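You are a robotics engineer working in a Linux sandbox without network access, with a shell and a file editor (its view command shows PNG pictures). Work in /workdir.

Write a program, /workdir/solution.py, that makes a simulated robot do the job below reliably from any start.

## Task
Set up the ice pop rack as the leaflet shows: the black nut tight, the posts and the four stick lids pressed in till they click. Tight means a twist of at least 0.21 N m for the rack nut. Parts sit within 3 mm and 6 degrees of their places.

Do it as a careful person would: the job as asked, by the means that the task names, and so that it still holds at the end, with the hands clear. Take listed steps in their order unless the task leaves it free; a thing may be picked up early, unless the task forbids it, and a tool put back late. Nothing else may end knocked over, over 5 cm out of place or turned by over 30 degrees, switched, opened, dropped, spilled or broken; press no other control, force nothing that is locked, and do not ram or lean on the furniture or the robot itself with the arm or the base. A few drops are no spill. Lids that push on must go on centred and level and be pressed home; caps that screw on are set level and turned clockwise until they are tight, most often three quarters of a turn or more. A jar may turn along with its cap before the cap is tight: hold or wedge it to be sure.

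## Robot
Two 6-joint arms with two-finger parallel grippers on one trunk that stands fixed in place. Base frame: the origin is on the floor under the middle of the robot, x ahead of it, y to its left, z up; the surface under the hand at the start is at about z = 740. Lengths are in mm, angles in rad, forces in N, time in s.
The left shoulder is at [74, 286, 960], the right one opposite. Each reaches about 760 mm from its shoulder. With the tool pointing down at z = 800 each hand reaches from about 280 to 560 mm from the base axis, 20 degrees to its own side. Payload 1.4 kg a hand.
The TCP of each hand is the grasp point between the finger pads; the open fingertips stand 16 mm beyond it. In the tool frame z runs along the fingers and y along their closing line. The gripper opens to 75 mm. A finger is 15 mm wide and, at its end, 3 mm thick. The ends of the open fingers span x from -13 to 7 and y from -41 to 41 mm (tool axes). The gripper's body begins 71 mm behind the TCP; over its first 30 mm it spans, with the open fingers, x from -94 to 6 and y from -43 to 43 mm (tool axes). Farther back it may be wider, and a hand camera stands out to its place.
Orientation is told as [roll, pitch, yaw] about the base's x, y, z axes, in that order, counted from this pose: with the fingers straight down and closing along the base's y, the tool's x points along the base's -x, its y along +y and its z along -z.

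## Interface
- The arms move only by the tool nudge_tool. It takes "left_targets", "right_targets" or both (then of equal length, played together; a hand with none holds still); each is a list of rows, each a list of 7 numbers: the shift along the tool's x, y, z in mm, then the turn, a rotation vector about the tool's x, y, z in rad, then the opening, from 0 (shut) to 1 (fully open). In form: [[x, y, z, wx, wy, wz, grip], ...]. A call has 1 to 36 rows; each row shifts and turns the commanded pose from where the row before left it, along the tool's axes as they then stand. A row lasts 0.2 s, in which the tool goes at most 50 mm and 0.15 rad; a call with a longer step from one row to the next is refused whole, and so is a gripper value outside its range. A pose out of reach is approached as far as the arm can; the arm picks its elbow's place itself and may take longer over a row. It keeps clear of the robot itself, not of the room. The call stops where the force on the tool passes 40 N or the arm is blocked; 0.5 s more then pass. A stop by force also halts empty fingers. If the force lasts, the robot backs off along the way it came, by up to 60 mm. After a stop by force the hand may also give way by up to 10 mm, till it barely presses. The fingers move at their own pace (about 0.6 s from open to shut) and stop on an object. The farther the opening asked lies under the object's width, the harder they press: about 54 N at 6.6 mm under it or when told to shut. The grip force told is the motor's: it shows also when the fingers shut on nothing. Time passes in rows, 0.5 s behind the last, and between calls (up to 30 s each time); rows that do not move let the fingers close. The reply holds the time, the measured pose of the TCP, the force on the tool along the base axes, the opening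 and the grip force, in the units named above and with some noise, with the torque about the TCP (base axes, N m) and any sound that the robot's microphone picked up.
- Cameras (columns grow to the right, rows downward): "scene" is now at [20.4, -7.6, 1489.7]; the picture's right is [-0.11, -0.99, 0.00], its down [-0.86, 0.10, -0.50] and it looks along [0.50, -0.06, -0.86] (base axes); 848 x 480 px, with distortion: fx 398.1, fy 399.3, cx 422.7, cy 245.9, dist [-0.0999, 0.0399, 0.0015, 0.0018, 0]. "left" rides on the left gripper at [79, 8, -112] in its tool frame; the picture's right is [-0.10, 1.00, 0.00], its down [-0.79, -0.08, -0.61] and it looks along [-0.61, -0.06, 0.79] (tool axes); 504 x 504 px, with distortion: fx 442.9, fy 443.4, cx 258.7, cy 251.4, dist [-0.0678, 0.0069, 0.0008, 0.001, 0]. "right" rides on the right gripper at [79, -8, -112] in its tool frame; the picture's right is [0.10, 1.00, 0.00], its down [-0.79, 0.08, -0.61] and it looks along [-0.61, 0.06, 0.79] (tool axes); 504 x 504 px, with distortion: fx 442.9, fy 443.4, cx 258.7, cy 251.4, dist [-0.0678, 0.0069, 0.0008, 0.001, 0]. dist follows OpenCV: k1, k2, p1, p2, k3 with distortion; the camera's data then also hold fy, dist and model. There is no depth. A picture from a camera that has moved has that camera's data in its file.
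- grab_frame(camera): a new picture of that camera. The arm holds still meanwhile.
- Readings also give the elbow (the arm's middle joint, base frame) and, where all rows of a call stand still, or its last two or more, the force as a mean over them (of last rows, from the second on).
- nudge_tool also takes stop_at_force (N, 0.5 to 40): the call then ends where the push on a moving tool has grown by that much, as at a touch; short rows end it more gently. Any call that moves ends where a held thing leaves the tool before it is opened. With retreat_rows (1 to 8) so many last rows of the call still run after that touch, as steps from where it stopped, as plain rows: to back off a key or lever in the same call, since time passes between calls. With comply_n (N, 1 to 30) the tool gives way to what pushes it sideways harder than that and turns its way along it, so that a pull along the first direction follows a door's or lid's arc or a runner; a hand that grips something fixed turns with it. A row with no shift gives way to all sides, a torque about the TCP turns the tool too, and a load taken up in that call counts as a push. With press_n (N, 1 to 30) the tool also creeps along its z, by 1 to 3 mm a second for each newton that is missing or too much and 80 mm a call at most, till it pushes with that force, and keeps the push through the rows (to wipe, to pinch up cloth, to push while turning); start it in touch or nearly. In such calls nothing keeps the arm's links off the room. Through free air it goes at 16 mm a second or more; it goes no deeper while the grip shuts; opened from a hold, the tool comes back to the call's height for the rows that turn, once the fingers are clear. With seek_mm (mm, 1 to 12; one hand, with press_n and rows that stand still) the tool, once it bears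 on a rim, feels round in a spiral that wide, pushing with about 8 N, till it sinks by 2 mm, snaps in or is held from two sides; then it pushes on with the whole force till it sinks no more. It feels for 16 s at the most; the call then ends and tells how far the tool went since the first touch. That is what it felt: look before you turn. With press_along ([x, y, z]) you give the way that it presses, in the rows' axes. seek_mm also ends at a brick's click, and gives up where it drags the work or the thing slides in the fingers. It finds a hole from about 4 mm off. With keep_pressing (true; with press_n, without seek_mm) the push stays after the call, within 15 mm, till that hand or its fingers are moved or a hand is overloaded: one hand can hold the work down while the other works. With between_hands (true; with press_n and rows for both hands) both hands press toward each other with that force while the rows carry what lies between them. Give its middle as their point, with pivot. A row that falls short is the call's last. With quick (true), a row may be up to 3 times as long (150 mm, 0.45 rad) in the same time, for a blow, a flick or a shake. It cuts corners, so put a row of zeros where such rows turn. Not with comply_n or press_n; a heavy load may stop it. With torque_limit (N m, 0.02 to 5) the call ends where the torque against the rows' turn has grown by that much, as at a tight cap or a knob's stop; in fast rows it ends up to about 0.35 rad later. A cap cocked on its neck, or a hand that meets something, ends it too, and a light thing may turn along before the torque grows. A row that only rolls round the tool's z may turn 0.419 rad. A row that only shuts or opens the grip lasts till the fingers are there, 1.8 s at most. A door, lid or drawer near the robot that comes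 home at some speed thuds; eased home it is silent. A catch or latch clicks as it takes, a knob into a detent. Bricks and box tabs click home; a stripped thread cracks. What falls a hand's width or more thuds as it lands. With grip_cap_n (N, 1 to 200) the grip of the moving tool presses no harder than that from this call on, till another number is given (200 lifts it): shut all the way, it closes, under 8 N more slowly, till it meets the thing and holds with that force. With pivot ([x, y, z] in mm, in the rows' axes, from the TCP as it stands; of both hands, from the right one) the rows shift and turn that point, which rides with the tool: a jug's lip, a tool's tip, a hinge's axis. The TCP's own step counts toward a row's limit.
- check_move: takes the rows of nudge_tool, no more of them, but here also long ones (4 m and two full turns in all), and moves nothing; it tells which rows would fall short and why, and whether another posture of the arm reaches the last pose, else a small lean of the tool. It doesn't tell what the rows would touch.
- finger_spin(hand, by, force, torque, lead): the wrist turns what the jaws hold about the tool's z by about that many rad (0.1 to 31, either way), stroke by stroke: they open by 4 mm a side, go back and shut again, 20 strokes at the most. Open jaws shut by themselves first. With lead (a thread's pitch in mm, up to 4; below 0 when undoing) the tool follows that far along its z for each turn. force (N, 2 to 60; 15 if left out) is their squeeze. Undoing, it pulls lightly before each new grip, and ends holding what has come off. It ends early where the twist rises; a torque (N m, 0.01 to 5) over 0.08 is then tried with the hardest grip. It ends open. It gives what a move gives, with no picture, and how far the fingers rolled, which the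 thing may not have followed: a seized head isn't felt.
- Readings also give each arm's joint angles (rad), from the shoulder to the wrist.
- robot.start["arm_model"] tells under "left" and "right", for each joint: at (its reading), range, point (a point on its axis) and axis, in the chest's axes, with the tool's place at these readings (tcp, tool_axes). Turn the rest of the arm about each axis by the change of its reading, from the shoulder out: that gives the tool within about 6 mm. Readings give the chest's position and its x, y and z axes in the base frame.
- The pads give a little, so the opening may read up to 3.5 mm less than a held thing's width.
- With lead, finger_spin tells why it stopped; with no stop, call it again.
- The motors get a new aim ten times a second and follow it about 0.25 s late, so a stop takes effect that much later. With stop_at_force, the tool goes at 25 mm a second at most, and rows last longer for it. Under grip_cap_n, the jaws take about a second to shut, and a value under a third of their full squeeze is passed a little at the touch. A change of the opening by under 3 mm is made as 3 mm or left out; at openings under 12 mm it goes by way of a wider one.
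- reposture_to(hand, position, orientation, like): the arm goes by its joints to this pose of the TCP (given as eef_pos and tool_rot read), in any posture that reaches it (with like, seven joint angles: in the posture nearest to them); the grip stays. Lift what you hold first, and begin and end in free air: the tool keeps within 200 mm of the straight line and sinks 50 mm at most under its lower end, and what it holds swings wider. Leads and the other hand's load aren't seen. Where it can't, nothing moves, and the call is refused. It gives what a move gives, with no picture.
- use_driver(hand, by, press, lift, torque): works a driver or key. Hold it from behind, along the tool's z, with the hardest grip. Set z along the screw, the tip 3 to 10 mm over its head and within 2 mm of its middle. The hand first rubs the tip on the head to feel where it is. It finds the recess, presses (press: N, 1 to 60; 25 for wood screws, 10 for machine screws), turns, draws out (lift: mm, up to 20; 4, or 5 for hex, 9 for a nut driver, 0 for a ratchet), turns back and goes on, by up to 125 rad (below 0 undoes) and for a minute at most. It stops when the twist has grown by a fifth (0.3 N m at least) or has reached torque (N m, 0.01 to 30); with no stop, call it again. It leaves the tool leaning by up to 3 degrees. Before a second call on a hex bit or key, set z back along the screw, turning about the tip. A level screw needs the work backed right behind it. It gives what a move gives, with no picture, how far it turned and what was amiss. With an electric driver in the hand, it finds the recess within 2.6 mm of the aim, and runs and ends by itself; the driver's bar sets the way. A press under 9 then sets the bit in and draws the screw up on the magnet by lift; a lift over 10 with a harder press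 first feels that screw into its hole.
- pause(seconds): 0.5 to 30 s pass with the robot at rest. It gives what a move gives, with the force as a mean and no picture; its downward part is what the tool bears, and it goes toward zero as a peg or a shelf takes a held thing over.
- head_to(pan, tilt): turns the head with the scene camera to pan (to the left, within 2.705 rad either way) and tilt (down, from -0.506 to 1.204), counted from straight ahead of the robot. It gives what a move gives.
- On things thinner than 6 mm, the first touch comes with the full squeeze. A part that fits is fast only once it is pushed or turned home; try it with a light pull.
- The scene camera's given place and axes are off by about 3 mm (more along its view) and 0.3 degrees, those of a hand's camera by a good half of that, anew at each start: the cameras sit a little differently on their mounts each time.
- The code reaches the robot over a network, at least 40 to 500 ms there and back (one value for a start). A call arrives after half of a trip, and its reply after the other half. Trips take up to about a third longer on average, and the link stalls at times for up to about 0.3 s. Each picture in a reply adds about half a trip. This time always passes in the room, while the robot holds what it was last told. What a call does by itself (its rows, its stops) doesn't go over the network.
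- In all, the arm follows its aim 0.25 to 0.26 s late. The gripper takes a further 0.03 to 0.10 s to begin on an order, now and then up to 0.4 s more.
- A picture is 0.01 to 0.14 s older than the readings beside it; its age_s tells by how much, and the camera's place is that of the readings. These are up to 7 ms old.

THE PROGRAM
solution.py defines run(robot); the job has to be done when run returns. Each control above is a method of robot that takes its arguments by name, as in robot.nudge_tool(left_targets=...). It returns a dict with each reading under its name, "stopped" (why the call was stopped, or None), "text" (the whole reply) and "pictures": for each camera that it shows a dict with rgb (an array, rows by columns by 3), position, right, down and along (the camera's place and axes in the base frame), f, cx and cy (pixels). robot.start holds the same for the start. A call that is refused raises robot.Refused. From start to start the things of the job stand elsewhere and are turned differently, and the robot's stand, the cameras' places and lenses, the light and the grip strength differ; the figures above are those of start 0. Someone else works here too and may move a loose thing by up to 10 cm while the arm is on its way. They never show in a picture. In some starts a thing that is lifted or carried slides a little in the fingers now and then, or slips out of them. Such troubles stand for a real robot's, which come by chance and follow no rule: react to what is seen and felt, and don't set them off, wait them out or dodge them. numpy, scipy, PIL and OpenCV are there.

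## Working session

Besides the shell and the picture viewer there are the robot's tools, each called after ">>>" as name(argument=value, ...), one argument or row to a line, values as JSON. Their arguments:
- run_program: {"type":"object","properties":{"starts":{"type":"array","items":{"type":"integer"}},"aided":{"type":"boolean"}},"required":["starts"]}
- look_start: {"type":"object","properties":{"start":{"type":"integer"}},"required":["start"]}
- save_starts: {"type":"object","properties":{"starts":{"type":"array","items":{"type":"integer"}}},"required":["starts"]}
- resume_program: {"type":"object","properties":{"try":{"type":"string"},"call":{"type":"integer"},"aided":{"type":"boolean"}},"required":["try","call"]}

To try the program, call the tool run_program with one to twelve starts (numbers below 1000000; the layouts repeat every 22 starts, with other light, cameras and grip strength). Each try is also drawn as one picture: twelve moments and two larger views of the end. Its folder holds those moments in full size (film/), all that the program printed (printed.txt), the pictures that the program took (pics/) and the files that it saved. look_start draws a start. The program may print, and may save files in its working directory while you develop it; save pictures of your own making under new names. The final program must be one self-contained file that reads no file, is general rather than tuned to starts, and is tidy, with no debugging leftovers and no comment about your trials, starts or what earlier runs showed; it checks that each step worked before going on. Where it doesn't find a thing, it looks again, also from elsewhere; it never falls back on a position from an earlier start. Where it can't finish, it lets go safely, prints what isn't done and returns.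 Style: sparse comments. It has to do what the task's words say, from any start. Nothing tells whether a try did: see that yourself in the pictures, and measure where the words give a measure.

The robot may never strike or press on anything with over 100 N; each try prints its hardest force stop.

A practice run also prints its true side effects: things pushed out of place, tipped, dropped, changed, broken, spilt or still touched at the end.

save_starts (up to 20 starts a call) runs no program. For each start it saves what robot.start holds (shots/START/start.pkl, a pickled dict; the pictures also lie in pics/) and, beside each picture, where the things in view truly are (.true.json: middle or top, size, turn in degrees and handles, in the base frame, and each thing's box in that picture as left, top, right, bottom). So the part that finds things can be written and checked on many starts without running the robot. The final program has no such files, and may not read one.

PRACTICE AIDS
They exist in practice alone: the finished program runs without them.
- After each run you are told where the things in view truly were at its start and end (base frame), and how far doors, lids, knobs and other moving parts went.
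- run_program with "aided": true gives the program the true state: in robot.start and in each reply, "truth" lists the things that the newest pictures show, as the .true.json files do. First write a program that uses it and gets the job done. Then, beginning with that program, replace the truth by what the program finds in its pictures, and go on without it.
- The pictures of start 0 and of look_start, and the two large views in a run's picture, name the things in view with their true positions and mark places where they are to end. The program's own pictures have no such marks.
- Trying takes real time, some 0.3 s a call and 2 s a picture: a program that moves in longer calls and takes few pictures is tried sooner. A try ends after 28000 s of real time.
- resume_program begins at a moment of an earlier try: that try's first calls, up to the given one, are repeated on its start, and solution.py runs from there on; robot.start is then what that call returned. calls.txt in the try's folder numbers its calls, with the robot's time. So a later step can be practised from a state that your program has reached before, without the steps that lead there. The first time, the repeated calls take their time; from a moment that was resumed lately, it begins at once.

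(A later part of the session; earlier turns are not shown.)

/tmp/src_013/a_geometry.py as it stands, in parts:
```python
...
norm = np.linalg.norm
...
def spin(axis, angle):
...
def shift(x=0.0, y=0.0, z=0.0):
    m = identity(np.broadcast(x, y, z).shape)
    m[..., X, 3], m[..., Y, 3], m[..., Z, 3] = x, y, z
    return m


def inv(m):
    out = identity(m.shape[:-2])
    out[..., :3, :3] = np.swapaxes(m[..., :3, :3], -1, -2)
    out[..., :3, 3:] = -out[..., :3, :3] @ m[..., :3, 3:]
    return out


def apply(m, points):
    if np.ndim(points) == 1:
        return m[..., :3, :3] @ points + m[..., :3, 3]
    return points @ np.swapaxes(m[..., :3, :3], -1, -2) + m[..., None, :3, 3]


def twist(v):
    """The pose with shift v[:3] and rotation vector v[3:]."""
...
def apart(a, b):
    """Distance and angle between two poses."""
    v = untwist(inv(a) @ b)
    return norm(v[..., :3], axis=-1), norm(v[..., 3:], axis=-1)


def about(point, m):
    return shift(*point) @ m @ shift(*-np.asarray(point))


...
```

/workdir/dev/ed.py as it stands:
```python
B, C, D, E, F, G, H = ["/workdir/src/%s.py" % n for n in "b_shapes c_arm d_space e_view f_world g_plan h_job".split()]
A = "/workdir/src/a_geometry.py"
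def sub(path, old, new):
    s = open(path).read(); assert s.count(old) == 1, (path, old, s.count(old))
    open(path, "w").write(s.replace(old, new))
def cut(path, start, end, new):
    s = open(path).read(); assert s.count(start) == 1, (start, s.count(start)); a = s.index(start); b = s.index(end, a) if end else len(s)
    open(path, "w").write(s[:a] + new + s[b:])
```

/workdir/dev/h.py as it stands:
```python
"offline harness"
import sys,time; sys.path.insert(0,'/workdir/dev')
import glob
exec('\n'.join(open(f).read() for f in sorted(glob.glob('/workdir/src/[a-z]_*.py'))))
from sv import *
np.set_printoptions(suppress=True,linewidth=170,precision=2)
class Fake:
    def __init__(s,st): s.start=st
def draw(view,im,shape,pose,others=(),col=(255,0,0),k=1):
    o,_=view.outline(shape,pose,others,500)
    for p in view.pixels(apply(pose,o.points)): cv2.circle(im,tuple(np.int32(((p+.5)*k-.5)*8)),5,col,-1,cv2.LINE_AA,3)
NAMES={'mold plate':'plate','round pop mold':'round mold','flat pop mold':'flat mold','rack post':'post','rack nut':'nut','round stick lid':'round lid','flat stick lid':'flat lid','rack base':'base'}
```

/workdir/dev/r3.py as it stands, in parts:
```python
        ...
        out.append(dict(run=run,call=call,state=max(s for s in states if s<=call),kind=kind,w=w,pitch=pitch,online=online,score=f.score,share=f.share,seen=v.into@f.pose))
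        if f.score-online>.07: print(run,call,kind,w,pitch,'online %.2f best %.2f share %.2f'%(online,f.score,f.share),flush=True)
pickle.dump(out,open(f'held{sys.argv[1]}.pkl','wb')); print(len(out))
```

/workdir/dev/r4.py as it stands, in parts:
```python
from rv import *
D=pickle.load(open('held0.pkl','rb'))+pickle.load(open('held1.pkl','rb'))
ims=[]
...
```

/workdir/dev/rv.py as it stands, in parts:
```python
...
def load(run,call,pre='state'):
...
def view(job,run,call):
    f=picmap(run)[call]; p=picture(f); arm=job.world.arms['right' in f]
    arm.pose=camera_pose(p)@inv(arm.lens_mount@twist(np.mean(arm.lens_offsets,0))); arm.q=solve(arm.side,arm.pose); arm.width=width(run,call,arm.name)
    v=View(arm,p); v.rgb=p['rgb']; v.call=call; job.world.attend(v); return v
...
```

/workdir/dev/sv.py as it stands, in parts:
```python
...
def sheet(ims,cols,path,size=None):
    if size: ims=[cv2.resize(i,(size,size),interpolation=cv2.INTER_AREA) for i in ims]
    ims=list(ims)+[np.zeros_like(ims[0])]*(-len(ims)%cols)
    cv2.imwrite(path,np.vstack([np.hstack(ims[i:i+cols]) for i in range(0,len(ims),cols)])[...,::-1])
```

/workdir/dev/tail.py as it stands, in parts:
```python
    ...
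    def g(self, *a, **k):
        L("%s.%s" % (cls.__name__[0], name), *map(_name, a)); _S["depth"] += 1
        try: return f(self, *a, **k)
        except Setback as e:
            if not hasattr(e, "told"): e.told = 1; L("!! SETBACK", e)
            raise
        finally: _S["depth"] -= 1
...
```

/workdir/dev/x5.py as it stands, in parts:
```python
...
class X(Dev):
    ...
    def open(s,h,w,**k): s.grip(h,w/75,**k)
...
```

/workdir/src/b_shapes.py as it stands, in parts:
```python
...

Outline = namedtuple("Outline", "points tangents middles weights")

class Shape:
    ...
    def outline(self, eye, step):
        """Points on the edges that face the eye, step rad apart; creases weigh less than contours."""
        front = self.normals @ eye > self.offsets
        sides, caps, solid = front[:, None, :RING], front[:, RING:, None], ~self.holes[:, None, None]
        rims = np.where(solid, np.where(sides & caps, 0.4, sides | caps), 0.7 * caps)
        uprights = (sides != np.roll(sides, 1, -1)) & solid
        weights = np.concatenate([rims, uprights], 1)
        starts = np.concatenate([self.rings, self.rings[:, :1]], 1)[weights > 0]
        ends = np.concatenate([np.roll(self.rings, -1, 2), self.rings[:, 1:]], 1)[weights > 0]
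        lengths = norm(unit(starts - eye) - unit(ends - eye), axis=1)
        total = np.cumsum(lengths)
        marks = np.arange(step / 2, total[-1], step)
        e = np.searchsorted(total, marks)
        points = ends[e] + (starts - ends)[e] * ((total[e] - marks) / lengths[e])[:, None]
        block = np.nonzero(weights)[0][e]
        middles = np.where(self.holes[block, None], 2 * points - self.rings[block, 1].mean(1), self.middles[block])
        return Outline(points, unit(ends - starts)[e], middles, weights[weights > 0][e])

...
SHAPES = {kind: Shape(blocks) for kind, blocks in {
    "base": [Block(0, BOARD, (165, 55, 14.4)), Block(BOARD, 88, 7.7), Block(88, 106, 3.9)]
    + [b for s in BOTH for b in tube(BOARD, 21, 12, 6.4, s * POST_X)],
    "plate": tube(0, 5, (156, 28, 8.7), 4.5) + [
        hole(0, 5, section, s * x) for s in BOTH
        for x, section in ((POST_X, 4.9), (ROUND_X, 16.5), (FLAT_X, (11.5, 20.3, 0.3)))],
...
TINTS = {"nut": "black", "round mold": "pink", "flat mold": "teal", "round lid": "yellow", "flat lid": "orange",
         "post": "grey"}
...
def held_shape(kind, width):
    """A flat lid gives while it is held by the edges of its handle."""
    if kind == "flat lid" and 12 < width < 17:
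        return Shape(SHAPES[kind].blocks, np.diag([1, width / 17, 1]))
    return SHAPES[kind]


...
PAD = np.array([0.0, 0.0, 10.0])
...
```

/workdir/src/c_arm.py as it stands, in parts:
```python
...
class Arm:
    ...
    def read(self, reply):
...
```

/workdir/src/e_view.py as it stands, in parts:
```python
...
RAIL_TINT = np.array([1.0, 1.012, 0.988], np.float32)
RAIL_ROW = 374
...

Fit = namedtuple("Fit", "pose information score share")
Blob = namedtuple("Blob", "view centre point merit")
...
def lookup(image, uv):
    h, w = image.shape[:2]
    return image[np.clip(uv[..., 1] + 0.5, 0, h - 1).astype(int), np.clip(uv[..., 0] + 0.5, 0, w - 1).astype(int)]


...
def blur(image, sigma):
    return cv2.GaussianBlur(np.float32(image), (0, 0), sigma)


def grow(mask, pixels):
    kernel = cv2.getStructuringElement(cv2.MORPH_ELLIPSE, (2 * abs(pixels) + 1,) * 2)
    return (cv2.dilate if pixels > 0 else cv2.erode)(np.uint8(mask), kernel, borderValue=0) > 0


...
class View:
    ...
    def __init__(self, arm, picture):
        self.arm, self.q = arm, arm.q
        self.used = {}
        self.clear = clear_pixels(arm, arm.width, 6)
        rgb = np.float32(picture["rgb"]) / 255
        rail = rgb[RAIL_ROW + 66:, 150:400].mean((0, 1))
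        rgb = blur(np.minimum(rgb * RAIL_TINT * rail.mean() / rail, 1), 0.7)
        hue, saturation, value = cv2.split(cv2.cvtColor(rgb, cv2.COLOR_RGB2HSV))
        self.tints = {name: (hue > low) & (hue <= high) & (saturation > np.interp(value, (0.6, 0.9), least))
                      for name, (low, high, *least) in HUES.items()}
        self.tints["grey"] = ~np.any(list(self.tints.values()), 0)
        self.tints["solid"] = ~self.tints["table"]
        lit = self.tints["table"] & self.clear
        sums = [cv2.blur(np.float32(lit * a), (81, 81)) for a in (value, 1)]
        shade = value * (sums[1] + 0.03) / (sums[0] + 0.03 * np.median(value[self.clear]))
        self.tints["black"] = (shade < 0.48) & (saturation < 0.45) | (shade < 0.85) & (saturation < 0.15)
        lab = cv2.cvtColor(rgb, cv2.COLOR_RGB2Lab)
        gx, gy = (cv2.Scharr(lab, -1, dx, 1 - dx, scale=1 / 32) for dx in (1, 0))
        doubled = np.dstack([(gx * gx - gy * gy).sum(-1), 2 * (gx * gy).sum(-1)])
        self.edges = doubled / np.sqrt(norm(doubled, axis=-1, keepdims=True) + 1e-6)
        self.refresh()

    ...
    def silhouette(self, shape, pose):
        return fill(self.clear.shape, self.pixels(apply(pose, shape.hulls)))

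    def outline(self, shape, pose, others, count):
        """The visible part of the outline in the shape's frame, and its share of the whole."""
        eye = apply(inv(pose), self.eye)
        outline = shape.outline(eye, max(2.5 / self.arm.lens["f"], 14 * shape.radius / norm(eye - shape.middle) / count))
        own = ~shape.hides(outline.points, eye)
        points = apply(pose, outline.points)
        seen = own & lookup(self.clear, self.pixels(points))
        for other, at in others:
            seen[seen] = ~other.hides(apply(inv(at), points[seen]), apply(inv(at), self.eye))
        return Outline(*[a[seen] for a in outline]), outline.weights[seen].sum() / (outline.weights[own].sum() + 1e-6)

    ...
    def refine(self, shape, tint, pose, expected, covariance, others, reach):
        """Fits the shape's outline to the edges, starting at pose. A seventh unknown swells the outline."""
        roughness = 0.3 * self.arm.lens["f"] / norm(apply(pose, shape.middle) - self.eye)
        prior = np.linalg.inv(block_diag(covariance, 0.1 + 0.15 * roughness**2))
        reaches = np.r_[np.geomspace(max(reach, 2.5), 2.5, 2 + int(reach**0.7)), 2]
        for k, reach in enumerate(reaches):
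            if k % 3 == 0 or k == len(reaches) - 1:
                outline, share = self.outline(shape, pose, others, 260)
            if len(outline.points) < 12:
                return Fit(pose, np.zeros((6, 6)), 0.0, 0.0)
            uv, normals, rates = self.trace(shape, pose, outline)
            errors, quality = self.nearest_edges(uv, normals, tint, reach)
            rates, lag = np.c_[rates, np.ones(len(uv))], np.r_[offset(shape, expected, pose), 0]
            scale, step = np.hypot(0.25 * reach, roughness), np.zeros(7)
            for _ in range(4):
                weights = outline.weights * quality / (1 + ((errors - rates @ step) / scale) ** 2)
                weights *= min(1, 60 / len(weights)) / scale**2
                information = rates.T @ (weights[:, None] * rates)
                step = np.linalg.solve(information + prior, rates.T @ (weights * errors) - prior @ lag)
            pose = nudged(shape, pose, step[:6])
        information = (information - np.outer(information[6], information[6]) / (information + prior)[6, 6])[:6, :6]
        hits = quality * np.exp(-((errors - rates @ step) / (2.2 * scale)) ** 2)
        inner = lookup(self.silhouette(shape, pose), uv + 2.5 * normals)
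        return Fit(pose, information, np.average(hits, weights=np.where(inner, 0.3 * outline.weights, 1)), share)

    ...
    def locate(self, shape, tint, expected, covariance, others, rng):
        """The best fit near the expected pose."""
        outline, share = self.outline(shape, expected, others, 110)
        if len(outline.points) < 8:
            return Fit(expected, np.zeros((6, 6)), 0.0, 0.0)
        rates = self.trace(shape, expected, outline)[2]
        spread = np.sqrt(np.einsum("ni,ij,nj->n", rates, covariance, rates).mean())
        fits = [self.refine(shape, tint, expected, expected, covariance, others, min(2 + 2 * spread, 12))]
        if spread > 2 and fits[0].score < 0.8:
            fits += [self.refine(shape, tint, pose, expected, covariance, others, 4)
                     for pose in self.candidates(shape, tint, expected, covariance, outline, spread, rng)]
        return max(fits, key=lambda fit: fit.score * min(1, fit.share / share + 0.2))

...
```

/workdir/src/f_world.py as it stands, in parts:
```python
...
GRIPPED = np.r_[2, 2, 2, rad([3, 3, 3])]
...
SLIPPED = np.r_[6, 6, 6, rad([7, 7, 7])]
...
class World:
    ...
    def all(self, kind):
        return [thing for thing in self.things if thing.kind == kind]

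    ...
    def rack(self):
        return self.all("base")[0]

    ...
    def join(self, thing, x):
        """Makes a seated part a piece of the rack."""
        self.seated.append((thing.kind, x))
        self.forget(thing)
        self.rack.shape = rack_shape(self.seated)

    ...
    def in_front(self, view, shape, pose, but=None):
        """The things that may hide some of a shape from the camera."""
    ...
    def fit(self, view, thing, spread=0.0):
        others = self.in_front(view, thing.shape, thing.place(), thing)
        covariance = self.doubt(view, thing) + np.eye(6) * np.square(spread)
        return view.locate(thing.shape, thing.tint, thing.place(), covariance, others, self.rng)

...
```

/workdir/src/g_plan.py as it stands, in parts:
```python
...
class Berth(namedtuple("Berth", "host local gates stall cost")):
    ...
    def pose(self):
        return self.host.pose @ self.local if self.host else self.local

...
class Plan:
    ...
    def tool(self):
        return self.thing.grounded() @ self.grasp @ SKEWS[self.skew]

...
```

View /tmp/m.png

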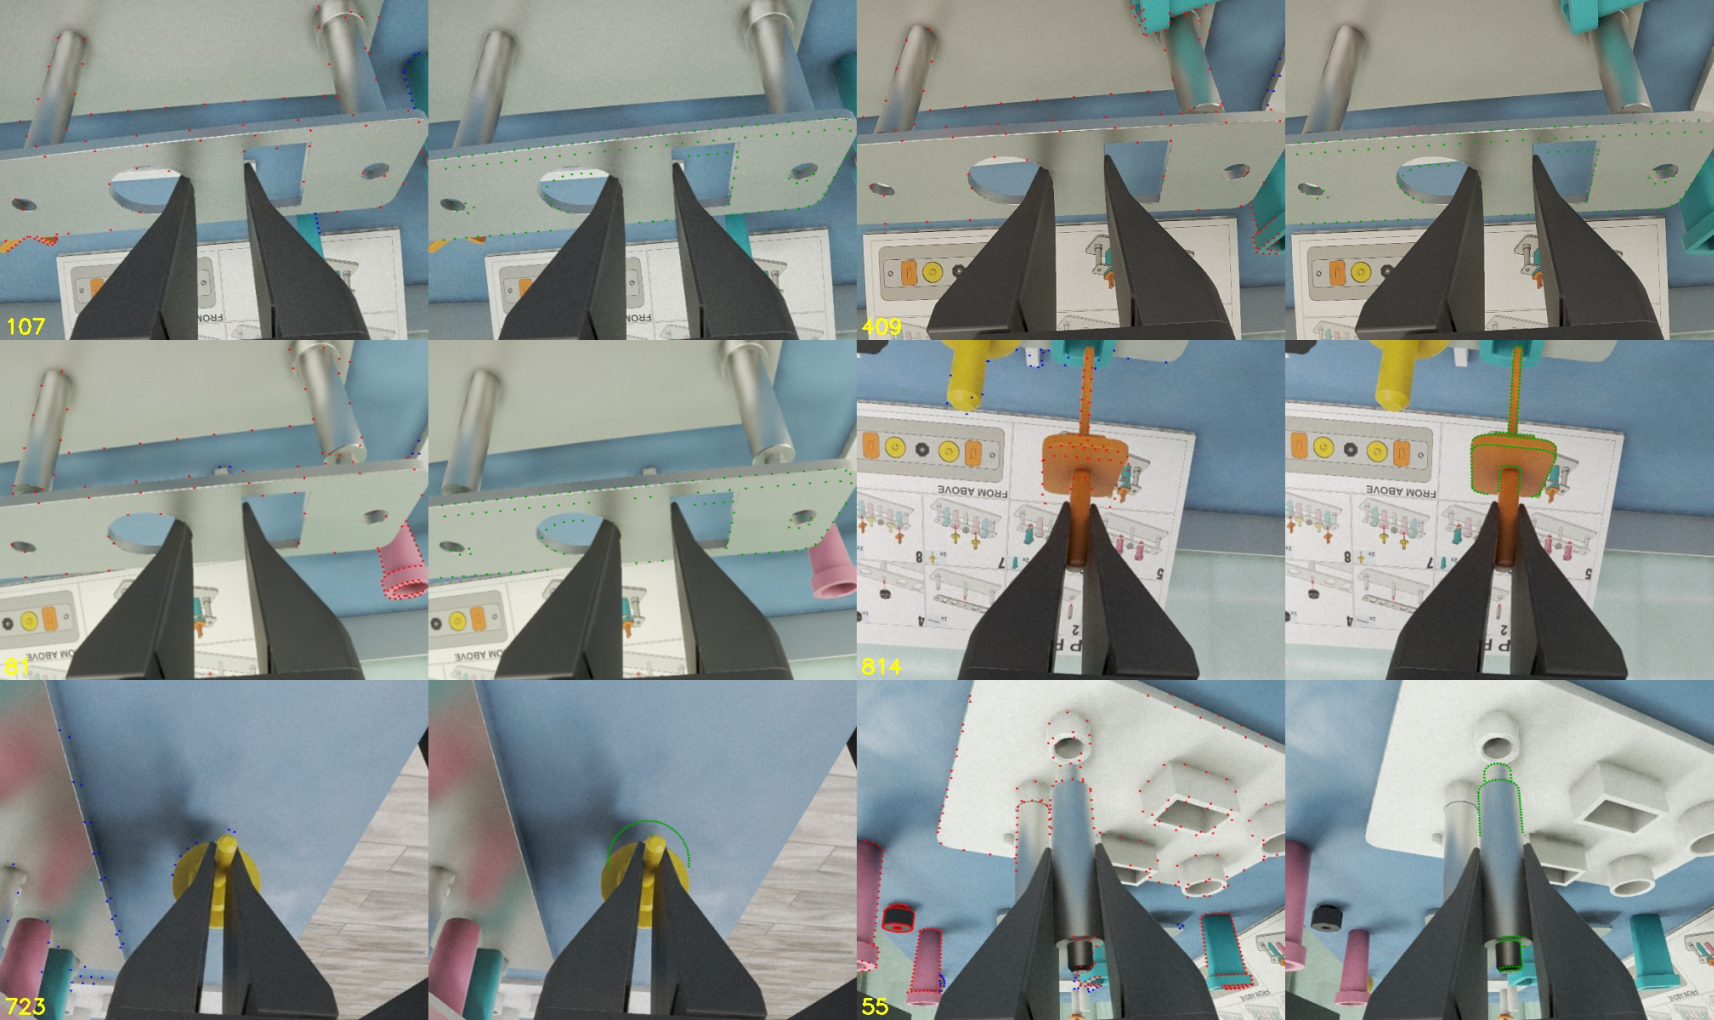

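```bash
cd /workdir/dev; python - <<'EOF'
from ed import *
sub(E,'''        outline = shape.outline(eye, max(2.5 / self.arm.lens["f"], 14 * shape.radius / norm(eye - shape.middle) / count))
''','''        step = 14 * min(shape.radius / norm(eye - shape.middle), 0.35) / count
        outline = shape.outline(eye, max(2.5 / self.arm.lens["f"], step))
''')
sub(B,'''rims = np.where(solid, np.where(sides & caps, 0.4, sides | caps), 0.7 * caps)''','''rims = np.where(solid, np.where(sides & caps, 0.4, sides | caps), 1.0 * caps)''')
sub(B,'''Outline = namedtuple("Outline", "points tangents middles weights")''','''Outline = namedtuple("Outline", "points tangents middles weights holes")''')
sub(B,'''weights[weights > 0][e])''','''weights[weights > 0][e], self.holes[block])''')
sub(E,'''inner = lookup(self.silhouette(shape, pose), uv + 2.5 * normals)''','''inner = lookup(self.silhouette(shape, pose), uv + 2.5 * normals) & ~outline.holes''')
EOF
cat > r5.py <<'EOF'
from rv import *
D=[d for d in pickle.load(open('held0.pkl','rb'))+pickle.load(open('held1.pkl','rb')) if d['kind']=='plate']
ims=[]; k0=int(sys.argv[1]); out=[]
for d in D[k0::2]:
    job=load(d['run'],d['state']); v=view(job,d['run'],d['call']); W=job.world; shape=SHAPES['plate']; tool=v.arm.tool(v.q); res=[]
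    p0=v.camera@d['seen']; others=[(W.rack.shape,W.rack.pose)]
    for k in range(40):
        e=W.rng.normal(size=6)*np.r_[3,2,3,.04,.15,.05]
        p=tool@about(PAD,twist(e))@inv(tool)@(p0 if k<25 else max(res,key=lambda f:f.score).pose)
        res.append(v.refine(shape,'solid',p,p,np.diag(SLIPPED**2),others,12))
    res.sort(key=lambda f:-f.score); top=[]
    for f in res:
        if all(apart(f.pose@shift(80),g.pose@shift(80))[0]+40*apart(f.pose,g.pose)[1]>2.5 for g in top): top.append(f)
    print(d['run'],d['call'],'online %.2f'%d['online'],' '.join('%.2f'%f.score for f in top[:4]),'hits',sum(f.score>top[0].score-.02 for f in res))
    im=v.rgb[60:300].copy(); im2=v.rgb.copy(); draw(v,im2,shape,top[0].pose); im=im2[60:300].copy(); cv2.putText(im,d['run'][-3:]+':%d'%d['call'],(5,230),0,.6,(255,255,0),2); ims.append(im)
sheet(ims,4,f'/tmp/p{k0}.png')
EOF
export OMP_NUM_THREADS=1 OPENBLAS_NUM_THREADS=1; python r5.py 0 > o0.txt 2>&1 & python r5.py 1 > o1.txt 2>&1; wait; cat o0.txt o1.txt
```

```text
016_start5 155 online 0.69 0.55 0.54 0.53 0.52 hits 4
016_start5 162 online 0.62 0.63 0.57 0.55 0.44 hits 2
016_start6 409 online 0.65 0.73 0.67 0.58 0.58 hits 8
016_start7 101 online 0.67 0.77 0.68 0.47 0.43 hits 12
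016_start7 107 online 0.56 0.65 0.64 0.64 0.53 hits 14
013_start2 110 online 0.63 0.70 0.61 0.58 0.56 hits 3
016_start8 142 online 0.75 0.71 0.63 0.48 0.45 hits 7
016_start8 148 online 0.77 0.65 0.62 0.40 0.38 hits 12
016_start8 204 online 0.73 0.68 0.66 0.53 0.47 hits 11
016_start9 111 online 0.76 0.57 0.56 0.55 0.54 hits 5
016_start10 82 online 0.66 0.64 0.58 0.51 0.45 hits 8
016_start11 79 online 0.82 0.85 0.65 0.52 0.46 hits 15
013_start3 112 online 0.90 0.91 0.64 0.45 0.38 hits 20
013_start3 119 online 0.63 0.73 0.67 0.54 0.52 hits 11
016_start5 157 online 0.72 0.65 0.62 0.47 0.46 hits 8
016_start6 407 online 0.85 0.88 0.67 0.51 0.51 hits 17
016_start6 411 online 0.63 0.73 0.64 0.57 0.57 hits 4
016_start7 103 online 0.78 0.74 0.67 0.48 0.47 hits 2
013_start2 108 online 0.70 0.73 0.59 0.51 0.47 hits 4
013_start2 113 online 0.57 0.64 0.63 0.59 0.47 hits 10
016_start8 144 online 0.72 0.63 0.60 0.39 0.39 hits 12
016_start8 198 online 0.77 0.70 0.66 0.44 0.42 hits 12
016_start9 109 online 0.71 0.72 0.59 0.49 0.42 hits 6
016_start9 121 online 0.79 0.71 0.65 0.51 0.48 hits 8
016_start10 84 online 0.71 0.59 0.59 0.52 0.45 hits 12
016_start11 81 online 0.61 0.76 0.64 0.56 0.47 hits 10
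013_start3 114 online 0.70 0.81 0.68 0.48 0.48 hits 13
```

View /tmp/p0.png

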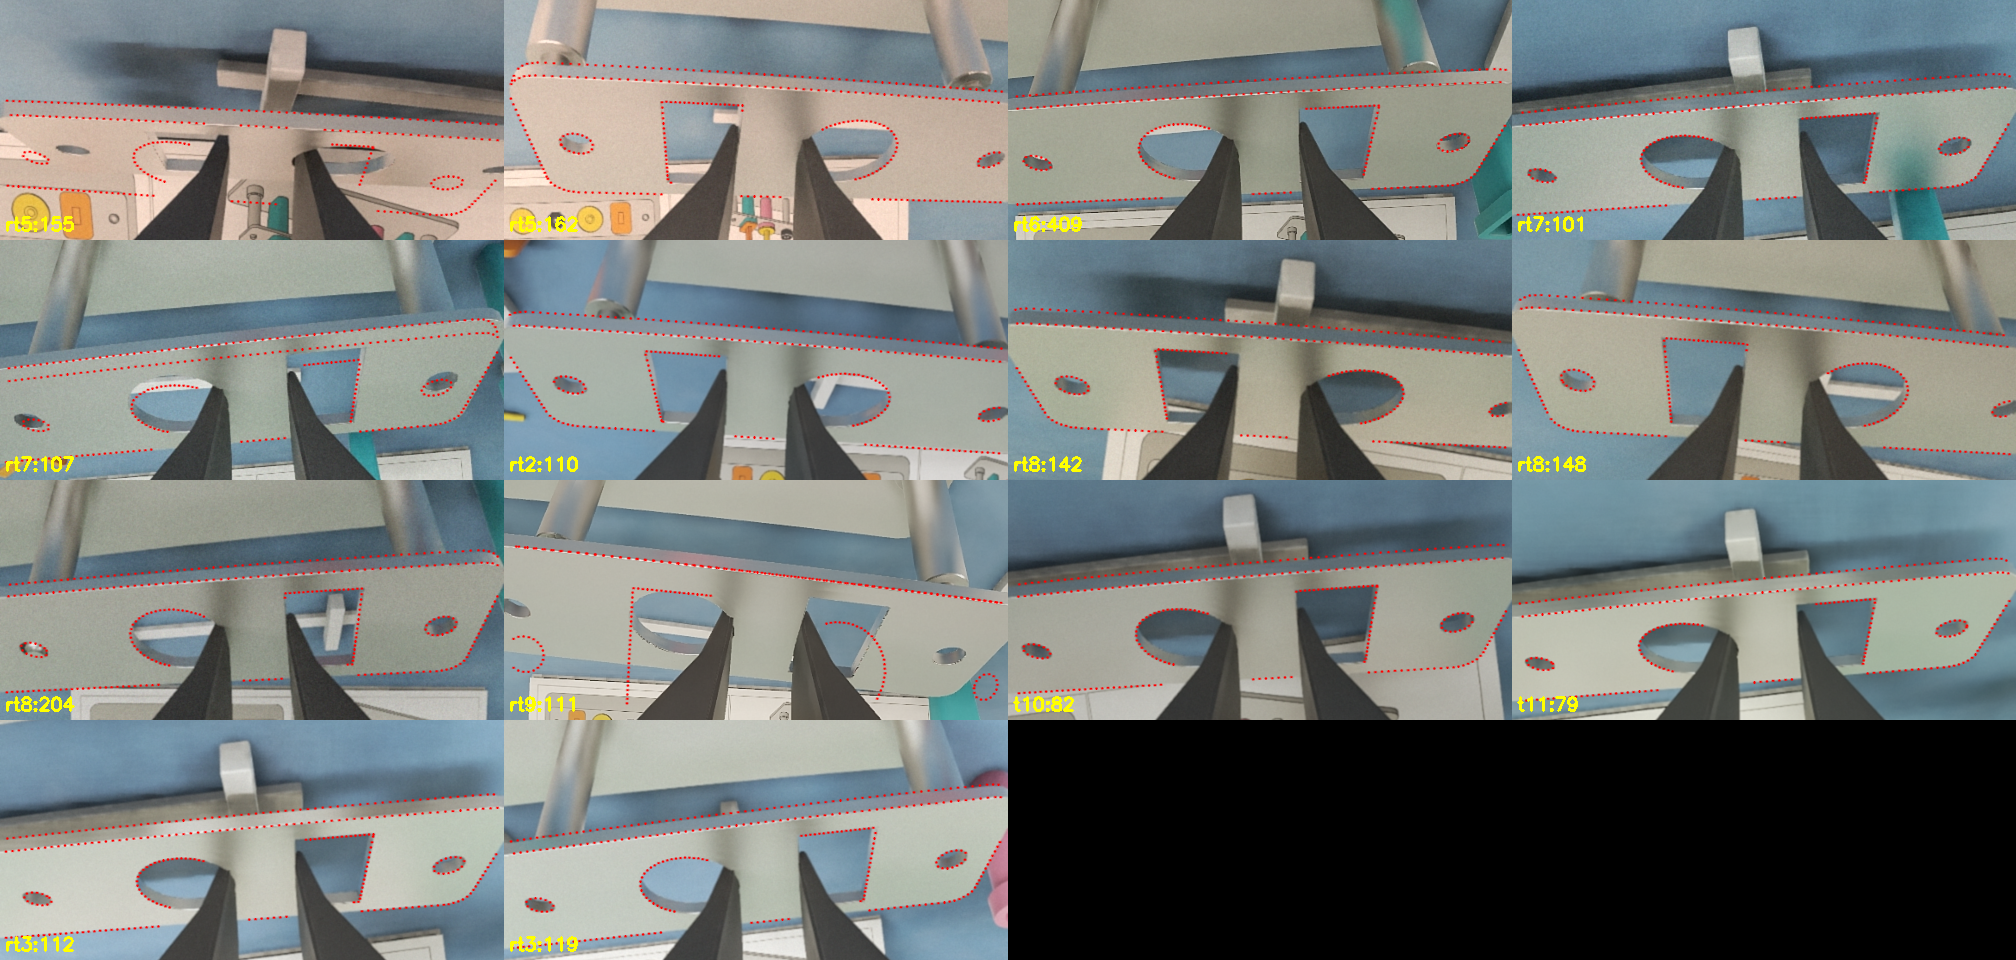

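```bash
cd /workdir/dev; python - <<'EOF'
from ed import *
sub(E,'''Fit = namedtuple("Fit", "pose information score share")''','''# score judges a fit mostly by the contour; rank counts all edges alike and tells fits of one thing apart.
Fit = namedtuple("Fit", "pose information score rank share", defaults=(np.zeros((6, 6)), 0.0, 0.0, 0.0))''')
sub(E,'''                return Fit(pose, np.zeros((6, 6)), 0.0, 0.0)
            uv''','''                return Fit(pose)
            uv''')
sub(E,'''            return Fit(expected, np.zeros((6, 6)), 0.0, 0.0)''','''            return Fit(expected)''')
sub(E,'''        return Fit(pose, information, np.average(hits, weights=np.where(inner, 0.3 * outline.weights, 1)), share)''','''        score = np.average(hits, weights=np.where(inner, 0.3 * outline.weights, 1))
        return Fit(pose, information, score, hits.mean(), share)''')
sub(E,'''key=lambda fit: fit.score * min(1, fit.share / share + 0.2))''','''key=lambda fit: fit.rank * min(1, fit.share / share + 0.2))''')
s=open('r5.py').read().replace('f.score','f.rank').replace('top[0].score','top[0].rank')
s=s.replace("p0=v.camera@d['seen'];","p0=v.camera@d['seen']\n    if (d['run'][-1],d['call']) in(('5',155),('9',111)): p0=p0@shift(80)@spin(Z,np.pi)@shift(-80)\n   ")
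open('r5.py','w').write(s)
EOF
export OMP_NUM_THREADS=1 OPENBLAS_NUM_THREADS=1; python r5.py 0 > o0.txt 2>&1 & python r5.py 1 > o1.txt 2>&1; wait; cat o0.txt o1.txt
```

```text
016_start5 155 online 0.69 0.65 0.60 0.57 0.57 hits 2
016_start5 162 online 0.62 0.67 0.46 0.45 0.42 hits 2
016_start6 409 online 0.65 0.74 0.59 0.53 0.53 hits 8
016_start7 101 online 0.67 0.79 0.55 0.42 0.38 hits 11
016_start7 107 online 0.56 0.70 0.60 0.52 0.51 hits 3
013_start2 110 online 0.63 0.70 0.60 0.55 0.48 hits 5
016_start8 142 online 0.75 0.74 0.51 0.42 0.40 hits 7
016_start8 148 online 0.77 0.70 0.50 0.40 0.36 hits 13
016_start8 204 online 0.73 0.72 0.53 0.45 0.44 hits 10
016_start9 111 online 0.76 0.54 0.54 0.54 0.53 hits 8
016_start10 82 online 0.66 0.68 0.50 0.46 0.45 hits 8
016_start11 79 online 0.82 0.80 0.54 0.53 0.40 hits 15
013_start3 112 online 0.90 0.84 0.52 0.51 0.37 hits 20
013_start3 119 online 0.63 0.76 0.56 0.53 0.45 hits 11
016_start5 157 online 0.72 0.64 0.53 0.51 0.47 hits 8
016_start6 407 online 0.85 0.84 0.53 0.53 0.50 hits 17
016_start6 411 online 0.63 0.74 0.62 0.51 0.51 hits 8
016_start7 103 online 0.78 0.76 0.54 0.47 0.39 hits 2
013_start2 108 online 0.70 0.75 0.58 0.53 0.47 hits 13
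013_start2 113 online 0.57 0.70 0.50 0.47 0.47 hits 8
016_start8 144 online 0.72 0.68 0.49 0.41 0.39 hits 12
016_start8 198 online 0.77 0.74 0.53 0.37 0.35 hits 13
016_start9 109 online 0.71 0.74 0.48 0.39 0.38 hits 6
016_start9 121 online 0.79 0.73 0.52 0.51 0.49 hits 11
016_start10 84 online 0.71 0.65 0.51 0.47 0.41 hits 7
016_start11 81 online 0.61 0.73 0.65 0.62 0.52 hits 8
013_start3 114 online 0.70 0.79 0.54 0.38 0.36 hits 12
```

View /tmp/p1.png

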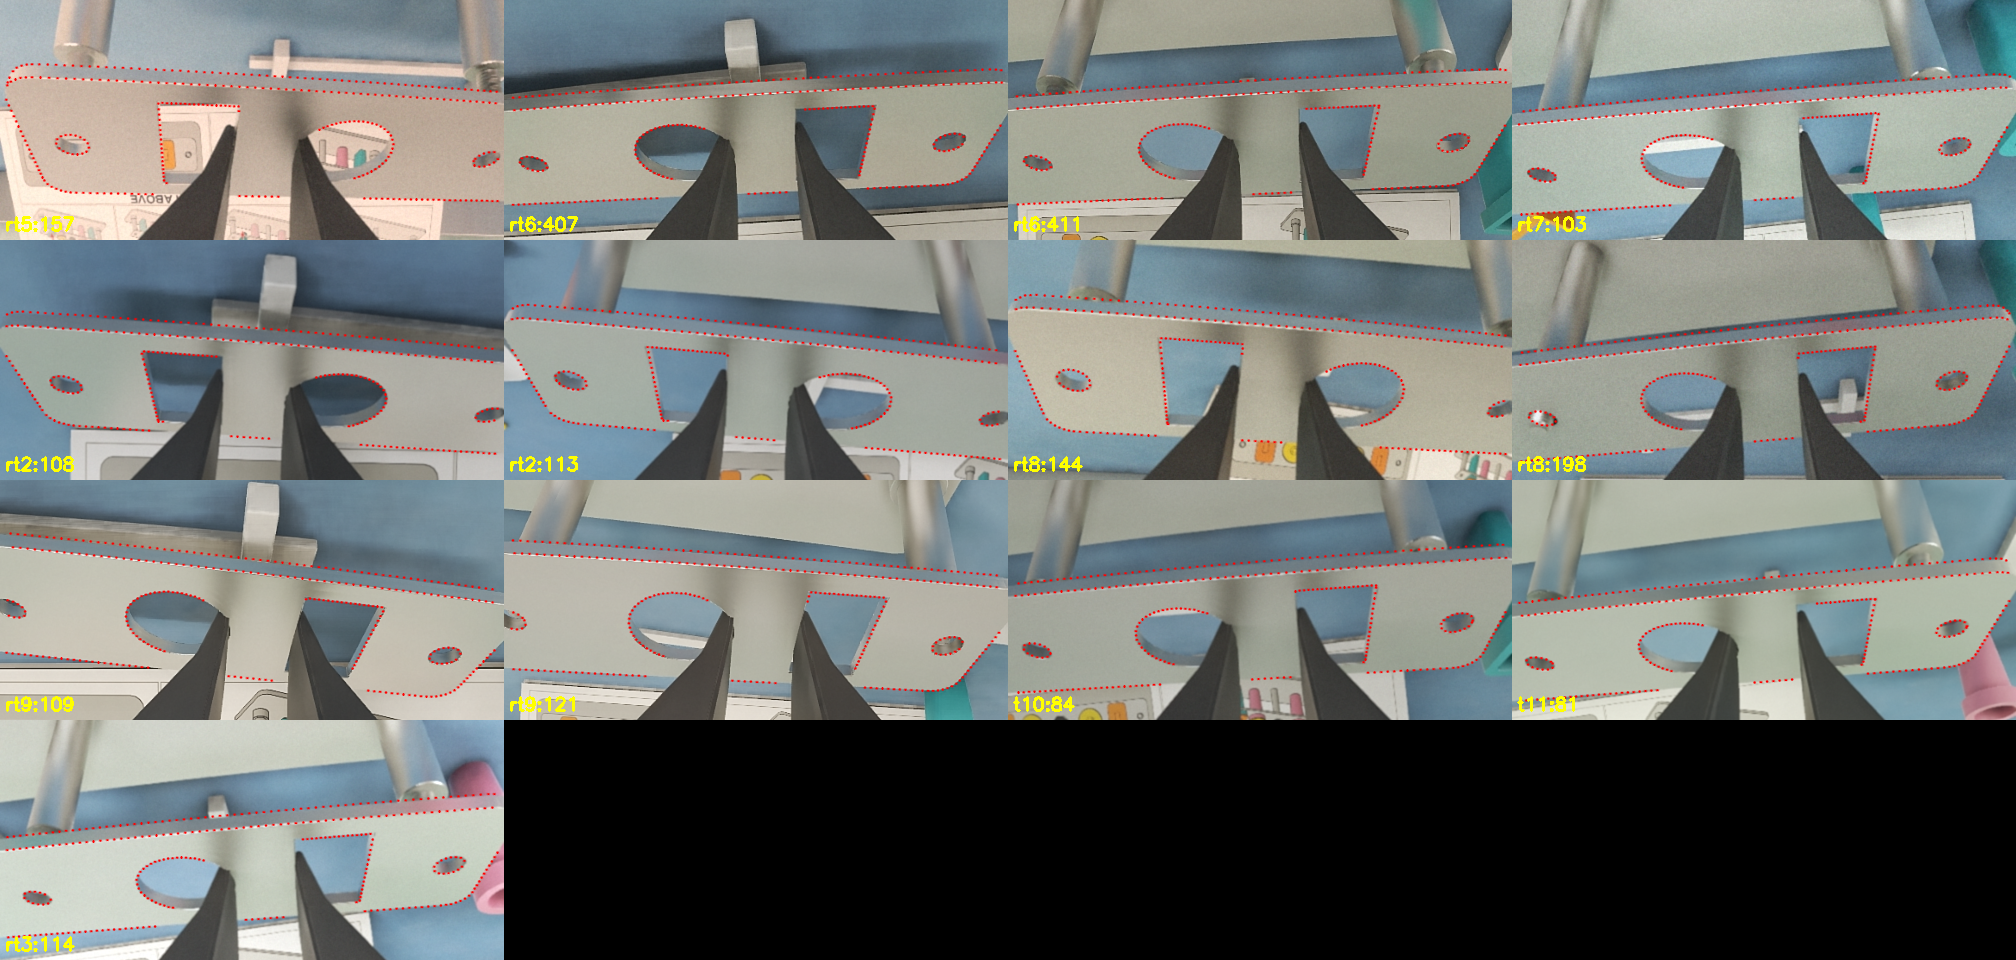

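```bash
cd /workdir/dev; cat > r6.py <<'EOF'
from rv import *
D=[d for d in pickle.load(open('held0.pkl','rb'))+pickle.load(open('held1.pkl','rb')) if 'lid' in d['kind'] and d['score']>.4]
P={'round lid':[],'flat lid':[]}
for d in D:
    job=load(d['run'],d['state']); v=view(job,d['run'],d['call'])
    m=grow(v.silhouette(SHAPES[d['kind']],v.camera@d['seen']),-3)&v.clear
    rgb=np.float32(v.rgb)/255; rail=rgb[RAIL_ROW+66:,150:400].mean((0,1)); rgb=blur(np.minimum(rgb*RAIL_TINT*rail.mean()/rail,1),.7)
    h=cv2.cvtColor(rgb,cv2.COLOR_RGB2HSV)[m]; P[d['kind']].append(h[(h[:,0]<90)&(h[:,1]>.3)])
for k,p in P.items():
    p=np.vstack(p); print(k)
    for a in np.arange(0,1,.1):
        s=p[(p[:,2]>a)&(p[:,2]<=a+.1001)]
        if len(s)>50: print('  v %.1f n %6d hue'%(a,len(s)),np.percentile(s[:,0],[1,5,25,50,75,95,99]).round(),'sat',np.percentile(s[:,1],[5,50]))
EOF
python r6.py
```

```text
round lid
  v 0.0 n   3885 hue [33. 35. 39. 41. 45. 50. 53.] sat [0.65 0.81]
  v 0.1 n  14301 hue [27. 37. 42. 45. 47. 50. 53.] sat [0.62 0.84]
  v 0.2 n  21048 hue [28. 36. 42. 45. 46. 48. 49.] sat [0.59 0.81]
  v 0.3 n  39558 hue [23. 31. 42. 45. 46. 48. 49.] sat [0.51 0.78]
  v 0.4 n  44175 hue [21. 32. 42. 45. 46. 47. 49.] sat [0.46 0.78]
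  v 0.5 n  54268 hue [36. 39. 44. 46. 47. 50. 51.] sat [0.46 0.75]
  v 0.6 n  76086 hue [39. 43. 47. 49. 51. 54. 55.] sat [0.51 0.76]
  v 0.7 n 173005 hue [45. 48. 51. 53. 55. 56. 56.] sat [0.56 0.75]
  v 0.8 n  99316 hue [47. 50. 52. 54. 55. 56. 57.] sat [0.46 0.7 ]
  v 0.9 n  12097 hue [49. 51. 54. 55. 58. 64. 69.] sat [0.39 0.7 ]
flat lid
  v 0.1 n  14448 hue [20. 21. 23. 24. 26. 27. 28.] sat [0.7  0.85]
  v 0.2 n  44117 hue [17. 20. 23. 24. 25. 26. 28.] sat [0.53 0.82]
  v 0.3 n  56859 hue [19. 20. 22. 24. 25. 28. 34.] sat [0.51 0.73]
  v 0.4 n  72295 hue [19. 20. 22. 23. 25. 27. 30.] sat [0.46 0.72]
  v 0.5 n 129201 hue [15. 20. 22. 24. 25. 26. 28.] sat [0.46 0.72]
  v 0.6 n 205843 hue [18. 21. 24. 26. 27. 31. 35.] sat [0.47 0.73]
  v 0.7 n 312924 hue [22. 25. 29. 33. 36. 40. 41.] sat [0.54 0.73]
  v 0.8 n 219287 hue [26. 31. 34. 37. 39. 40. 41.] sat [0.38 0.68]
  v 0.9 n  33956 hue [27. 32. 35. 37. 39. 40. 41.] sat [0.34 0.59]
```

```bash
cd /workdir/dev; python - <<'EOF'
from ed import *
sub(E,'''        self.tints = {name: (hue > low)''','''        hue += (hue < 90) * np.interp(value, (0.55, 0.75), (11, 0))  # shade makes yellow look orange
        self.tints = {name: (hue > low)''')
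EOF
cat > r7.py <<'EOF'
"recovery of slid parts: strategies"
from rv import *
D=[d for d in pickle.load(open('held0.pkl','rb'))+pickle.load(open('held1.pkl','rb')) if d['score']>.4]
rng=np.random.default_rng(1); k0=int(sys.argv[1]); R={}
SL=np.r_[4,1,4,.03,.16,.03]
by={}
for d in D: by.setdefault(d['kind'],[]).append(d)
for kind,ds in by.items():
  for d in ds[k0::max(2,len(ds)//7)]:
    if (d['run'][-1],d['call']) in(('5',155),('9',111)): continue
    job=load(d['run'],d['state']); v=view(job,d['run'],d['call']); W=job.world; shape=held_shape(kind,round(v.arm.width*5)/5); tint=TINTS.get(kind,'solid'); tool=v.arm.tool(v.q)
    p0=v.camera@d['seen']; others=[o for o in W.in_front(v,shape,p0) if o[0] is W.rack.shape]
    def slid(p,k=1): return tool@about(PAD,twist(k*SL*rng.normal(size=6)))@inv(tool)@p
    def ref(p,reach=12): return v.refine(shape,tint,p,p,np.diag(SLIPPED**2),others,reach)
    best=ref(p0,4); key=lambda f:f.rank*min(1,f.share/(best.share+1e-6)+.2)
    for k in range(30): best=max(best,ref(slid(best.pose,.5)),key=key)
    if best.share<.25: continue
    def ok(f):
        a,b=apply(f.pose,shape.corners),apply(best.pose,shape.corners)
        return key(f)>key(best)-.04
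    def A(p): return v.locate(shape,tint,p,np.diag(SLIPPED**2),others,rng)
    def B(p):
        f=A(p); return max(f,v.locate(shape,tint,f.pose,np.diag(GRIPPED**2),others,rng),key=key)
    def C(p):
        f=ref(p)
        for k in range(12): f=max(f,ref(slid(p)),key=key)
        for k in range(6): f=max(f,ref(slid(f.pose,.5)),key=key)
        return f
    def E(p):
        fs=[v.locate(shape,tint,tool@about(PAD,spin(Y,a))@inv(tool)@p,np.diag(np.r_[4,4,4,.05,.05,.05]**2),others,rng) for a in (-.2,0,.2)]
        f=max(fs,key=key); return max(f,v.locate(shape,tint,f.pose,np.diag(GRIPPED**2),others,rng),key=key)
    for t in range(3):
        p=slid(best.pose,1.2)
        for n,m in (('A',A),('B',B),('C',C),('E',E)):
            t0=time.process_time(); f=m(p); R.setdefault((kind,n),[]).append((ok(f),time.process_time()-t0))
pickle.dump(R,open(f'/tmp/R{k0}.pkl','wb'))
EOF
export OMP_NUM_THREADS=1 OPENBLAS_NUM_THREADS=1; python r7.py 0 > o0.txt 2>&1 & python r7.py 1 > o1.txt 2>&1; wait; cat o0.txt o1.txt; cat > r7s.py <<'EOF'
import pickle,numpy as np
R0,R1=[pickle.load(open(f'/tmp/R{k}.pkl','rb')) for k in (0,1)]
for kind in dict.fromkeys(k for k,_ in R0):
    print('%-11s'%kind,*['%s %.2f %.2fs;'%(n,*np.mean(R0[k,n]+R1.get((k,n),[]),0)) for k,n in R0 if k==kind],len(R0[kind,'A'])*2)
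EOF
python r7s.py
```

```text
flat lid    A 0.81 0.07s; B 0.90 0.10s; C 0.92 0.36s; E 0.94 0.23s; 48
post        A 0.52 0.09s; B 0.67 0.17s; C 0.79 0.34s; E 0.81 0.33s; 48
plate       A 0.67 0.14s; B 0.88 0.23s; C 0.81 0.49s; E 0.92 0.47s; 42
round lid   A 0.72 0.08s; B 0.78 0.12s; C 0.89 0.39s; E 0.92 0.25s; 42
nut         A 0.93 0.08s; B 0.94 0.14s; C 0.98 0.42s; E 0.96 0.29s; 54
round mold  A 0.91 0.10s; B 1.00 0.18s; C 1.00 0.40s; E 1.00 0.36s; 48
flat mold   A 0.79 0.07s; B 0.94 0.12s; C 0.94 0.32s; E 0.98 0.25s; 48
```

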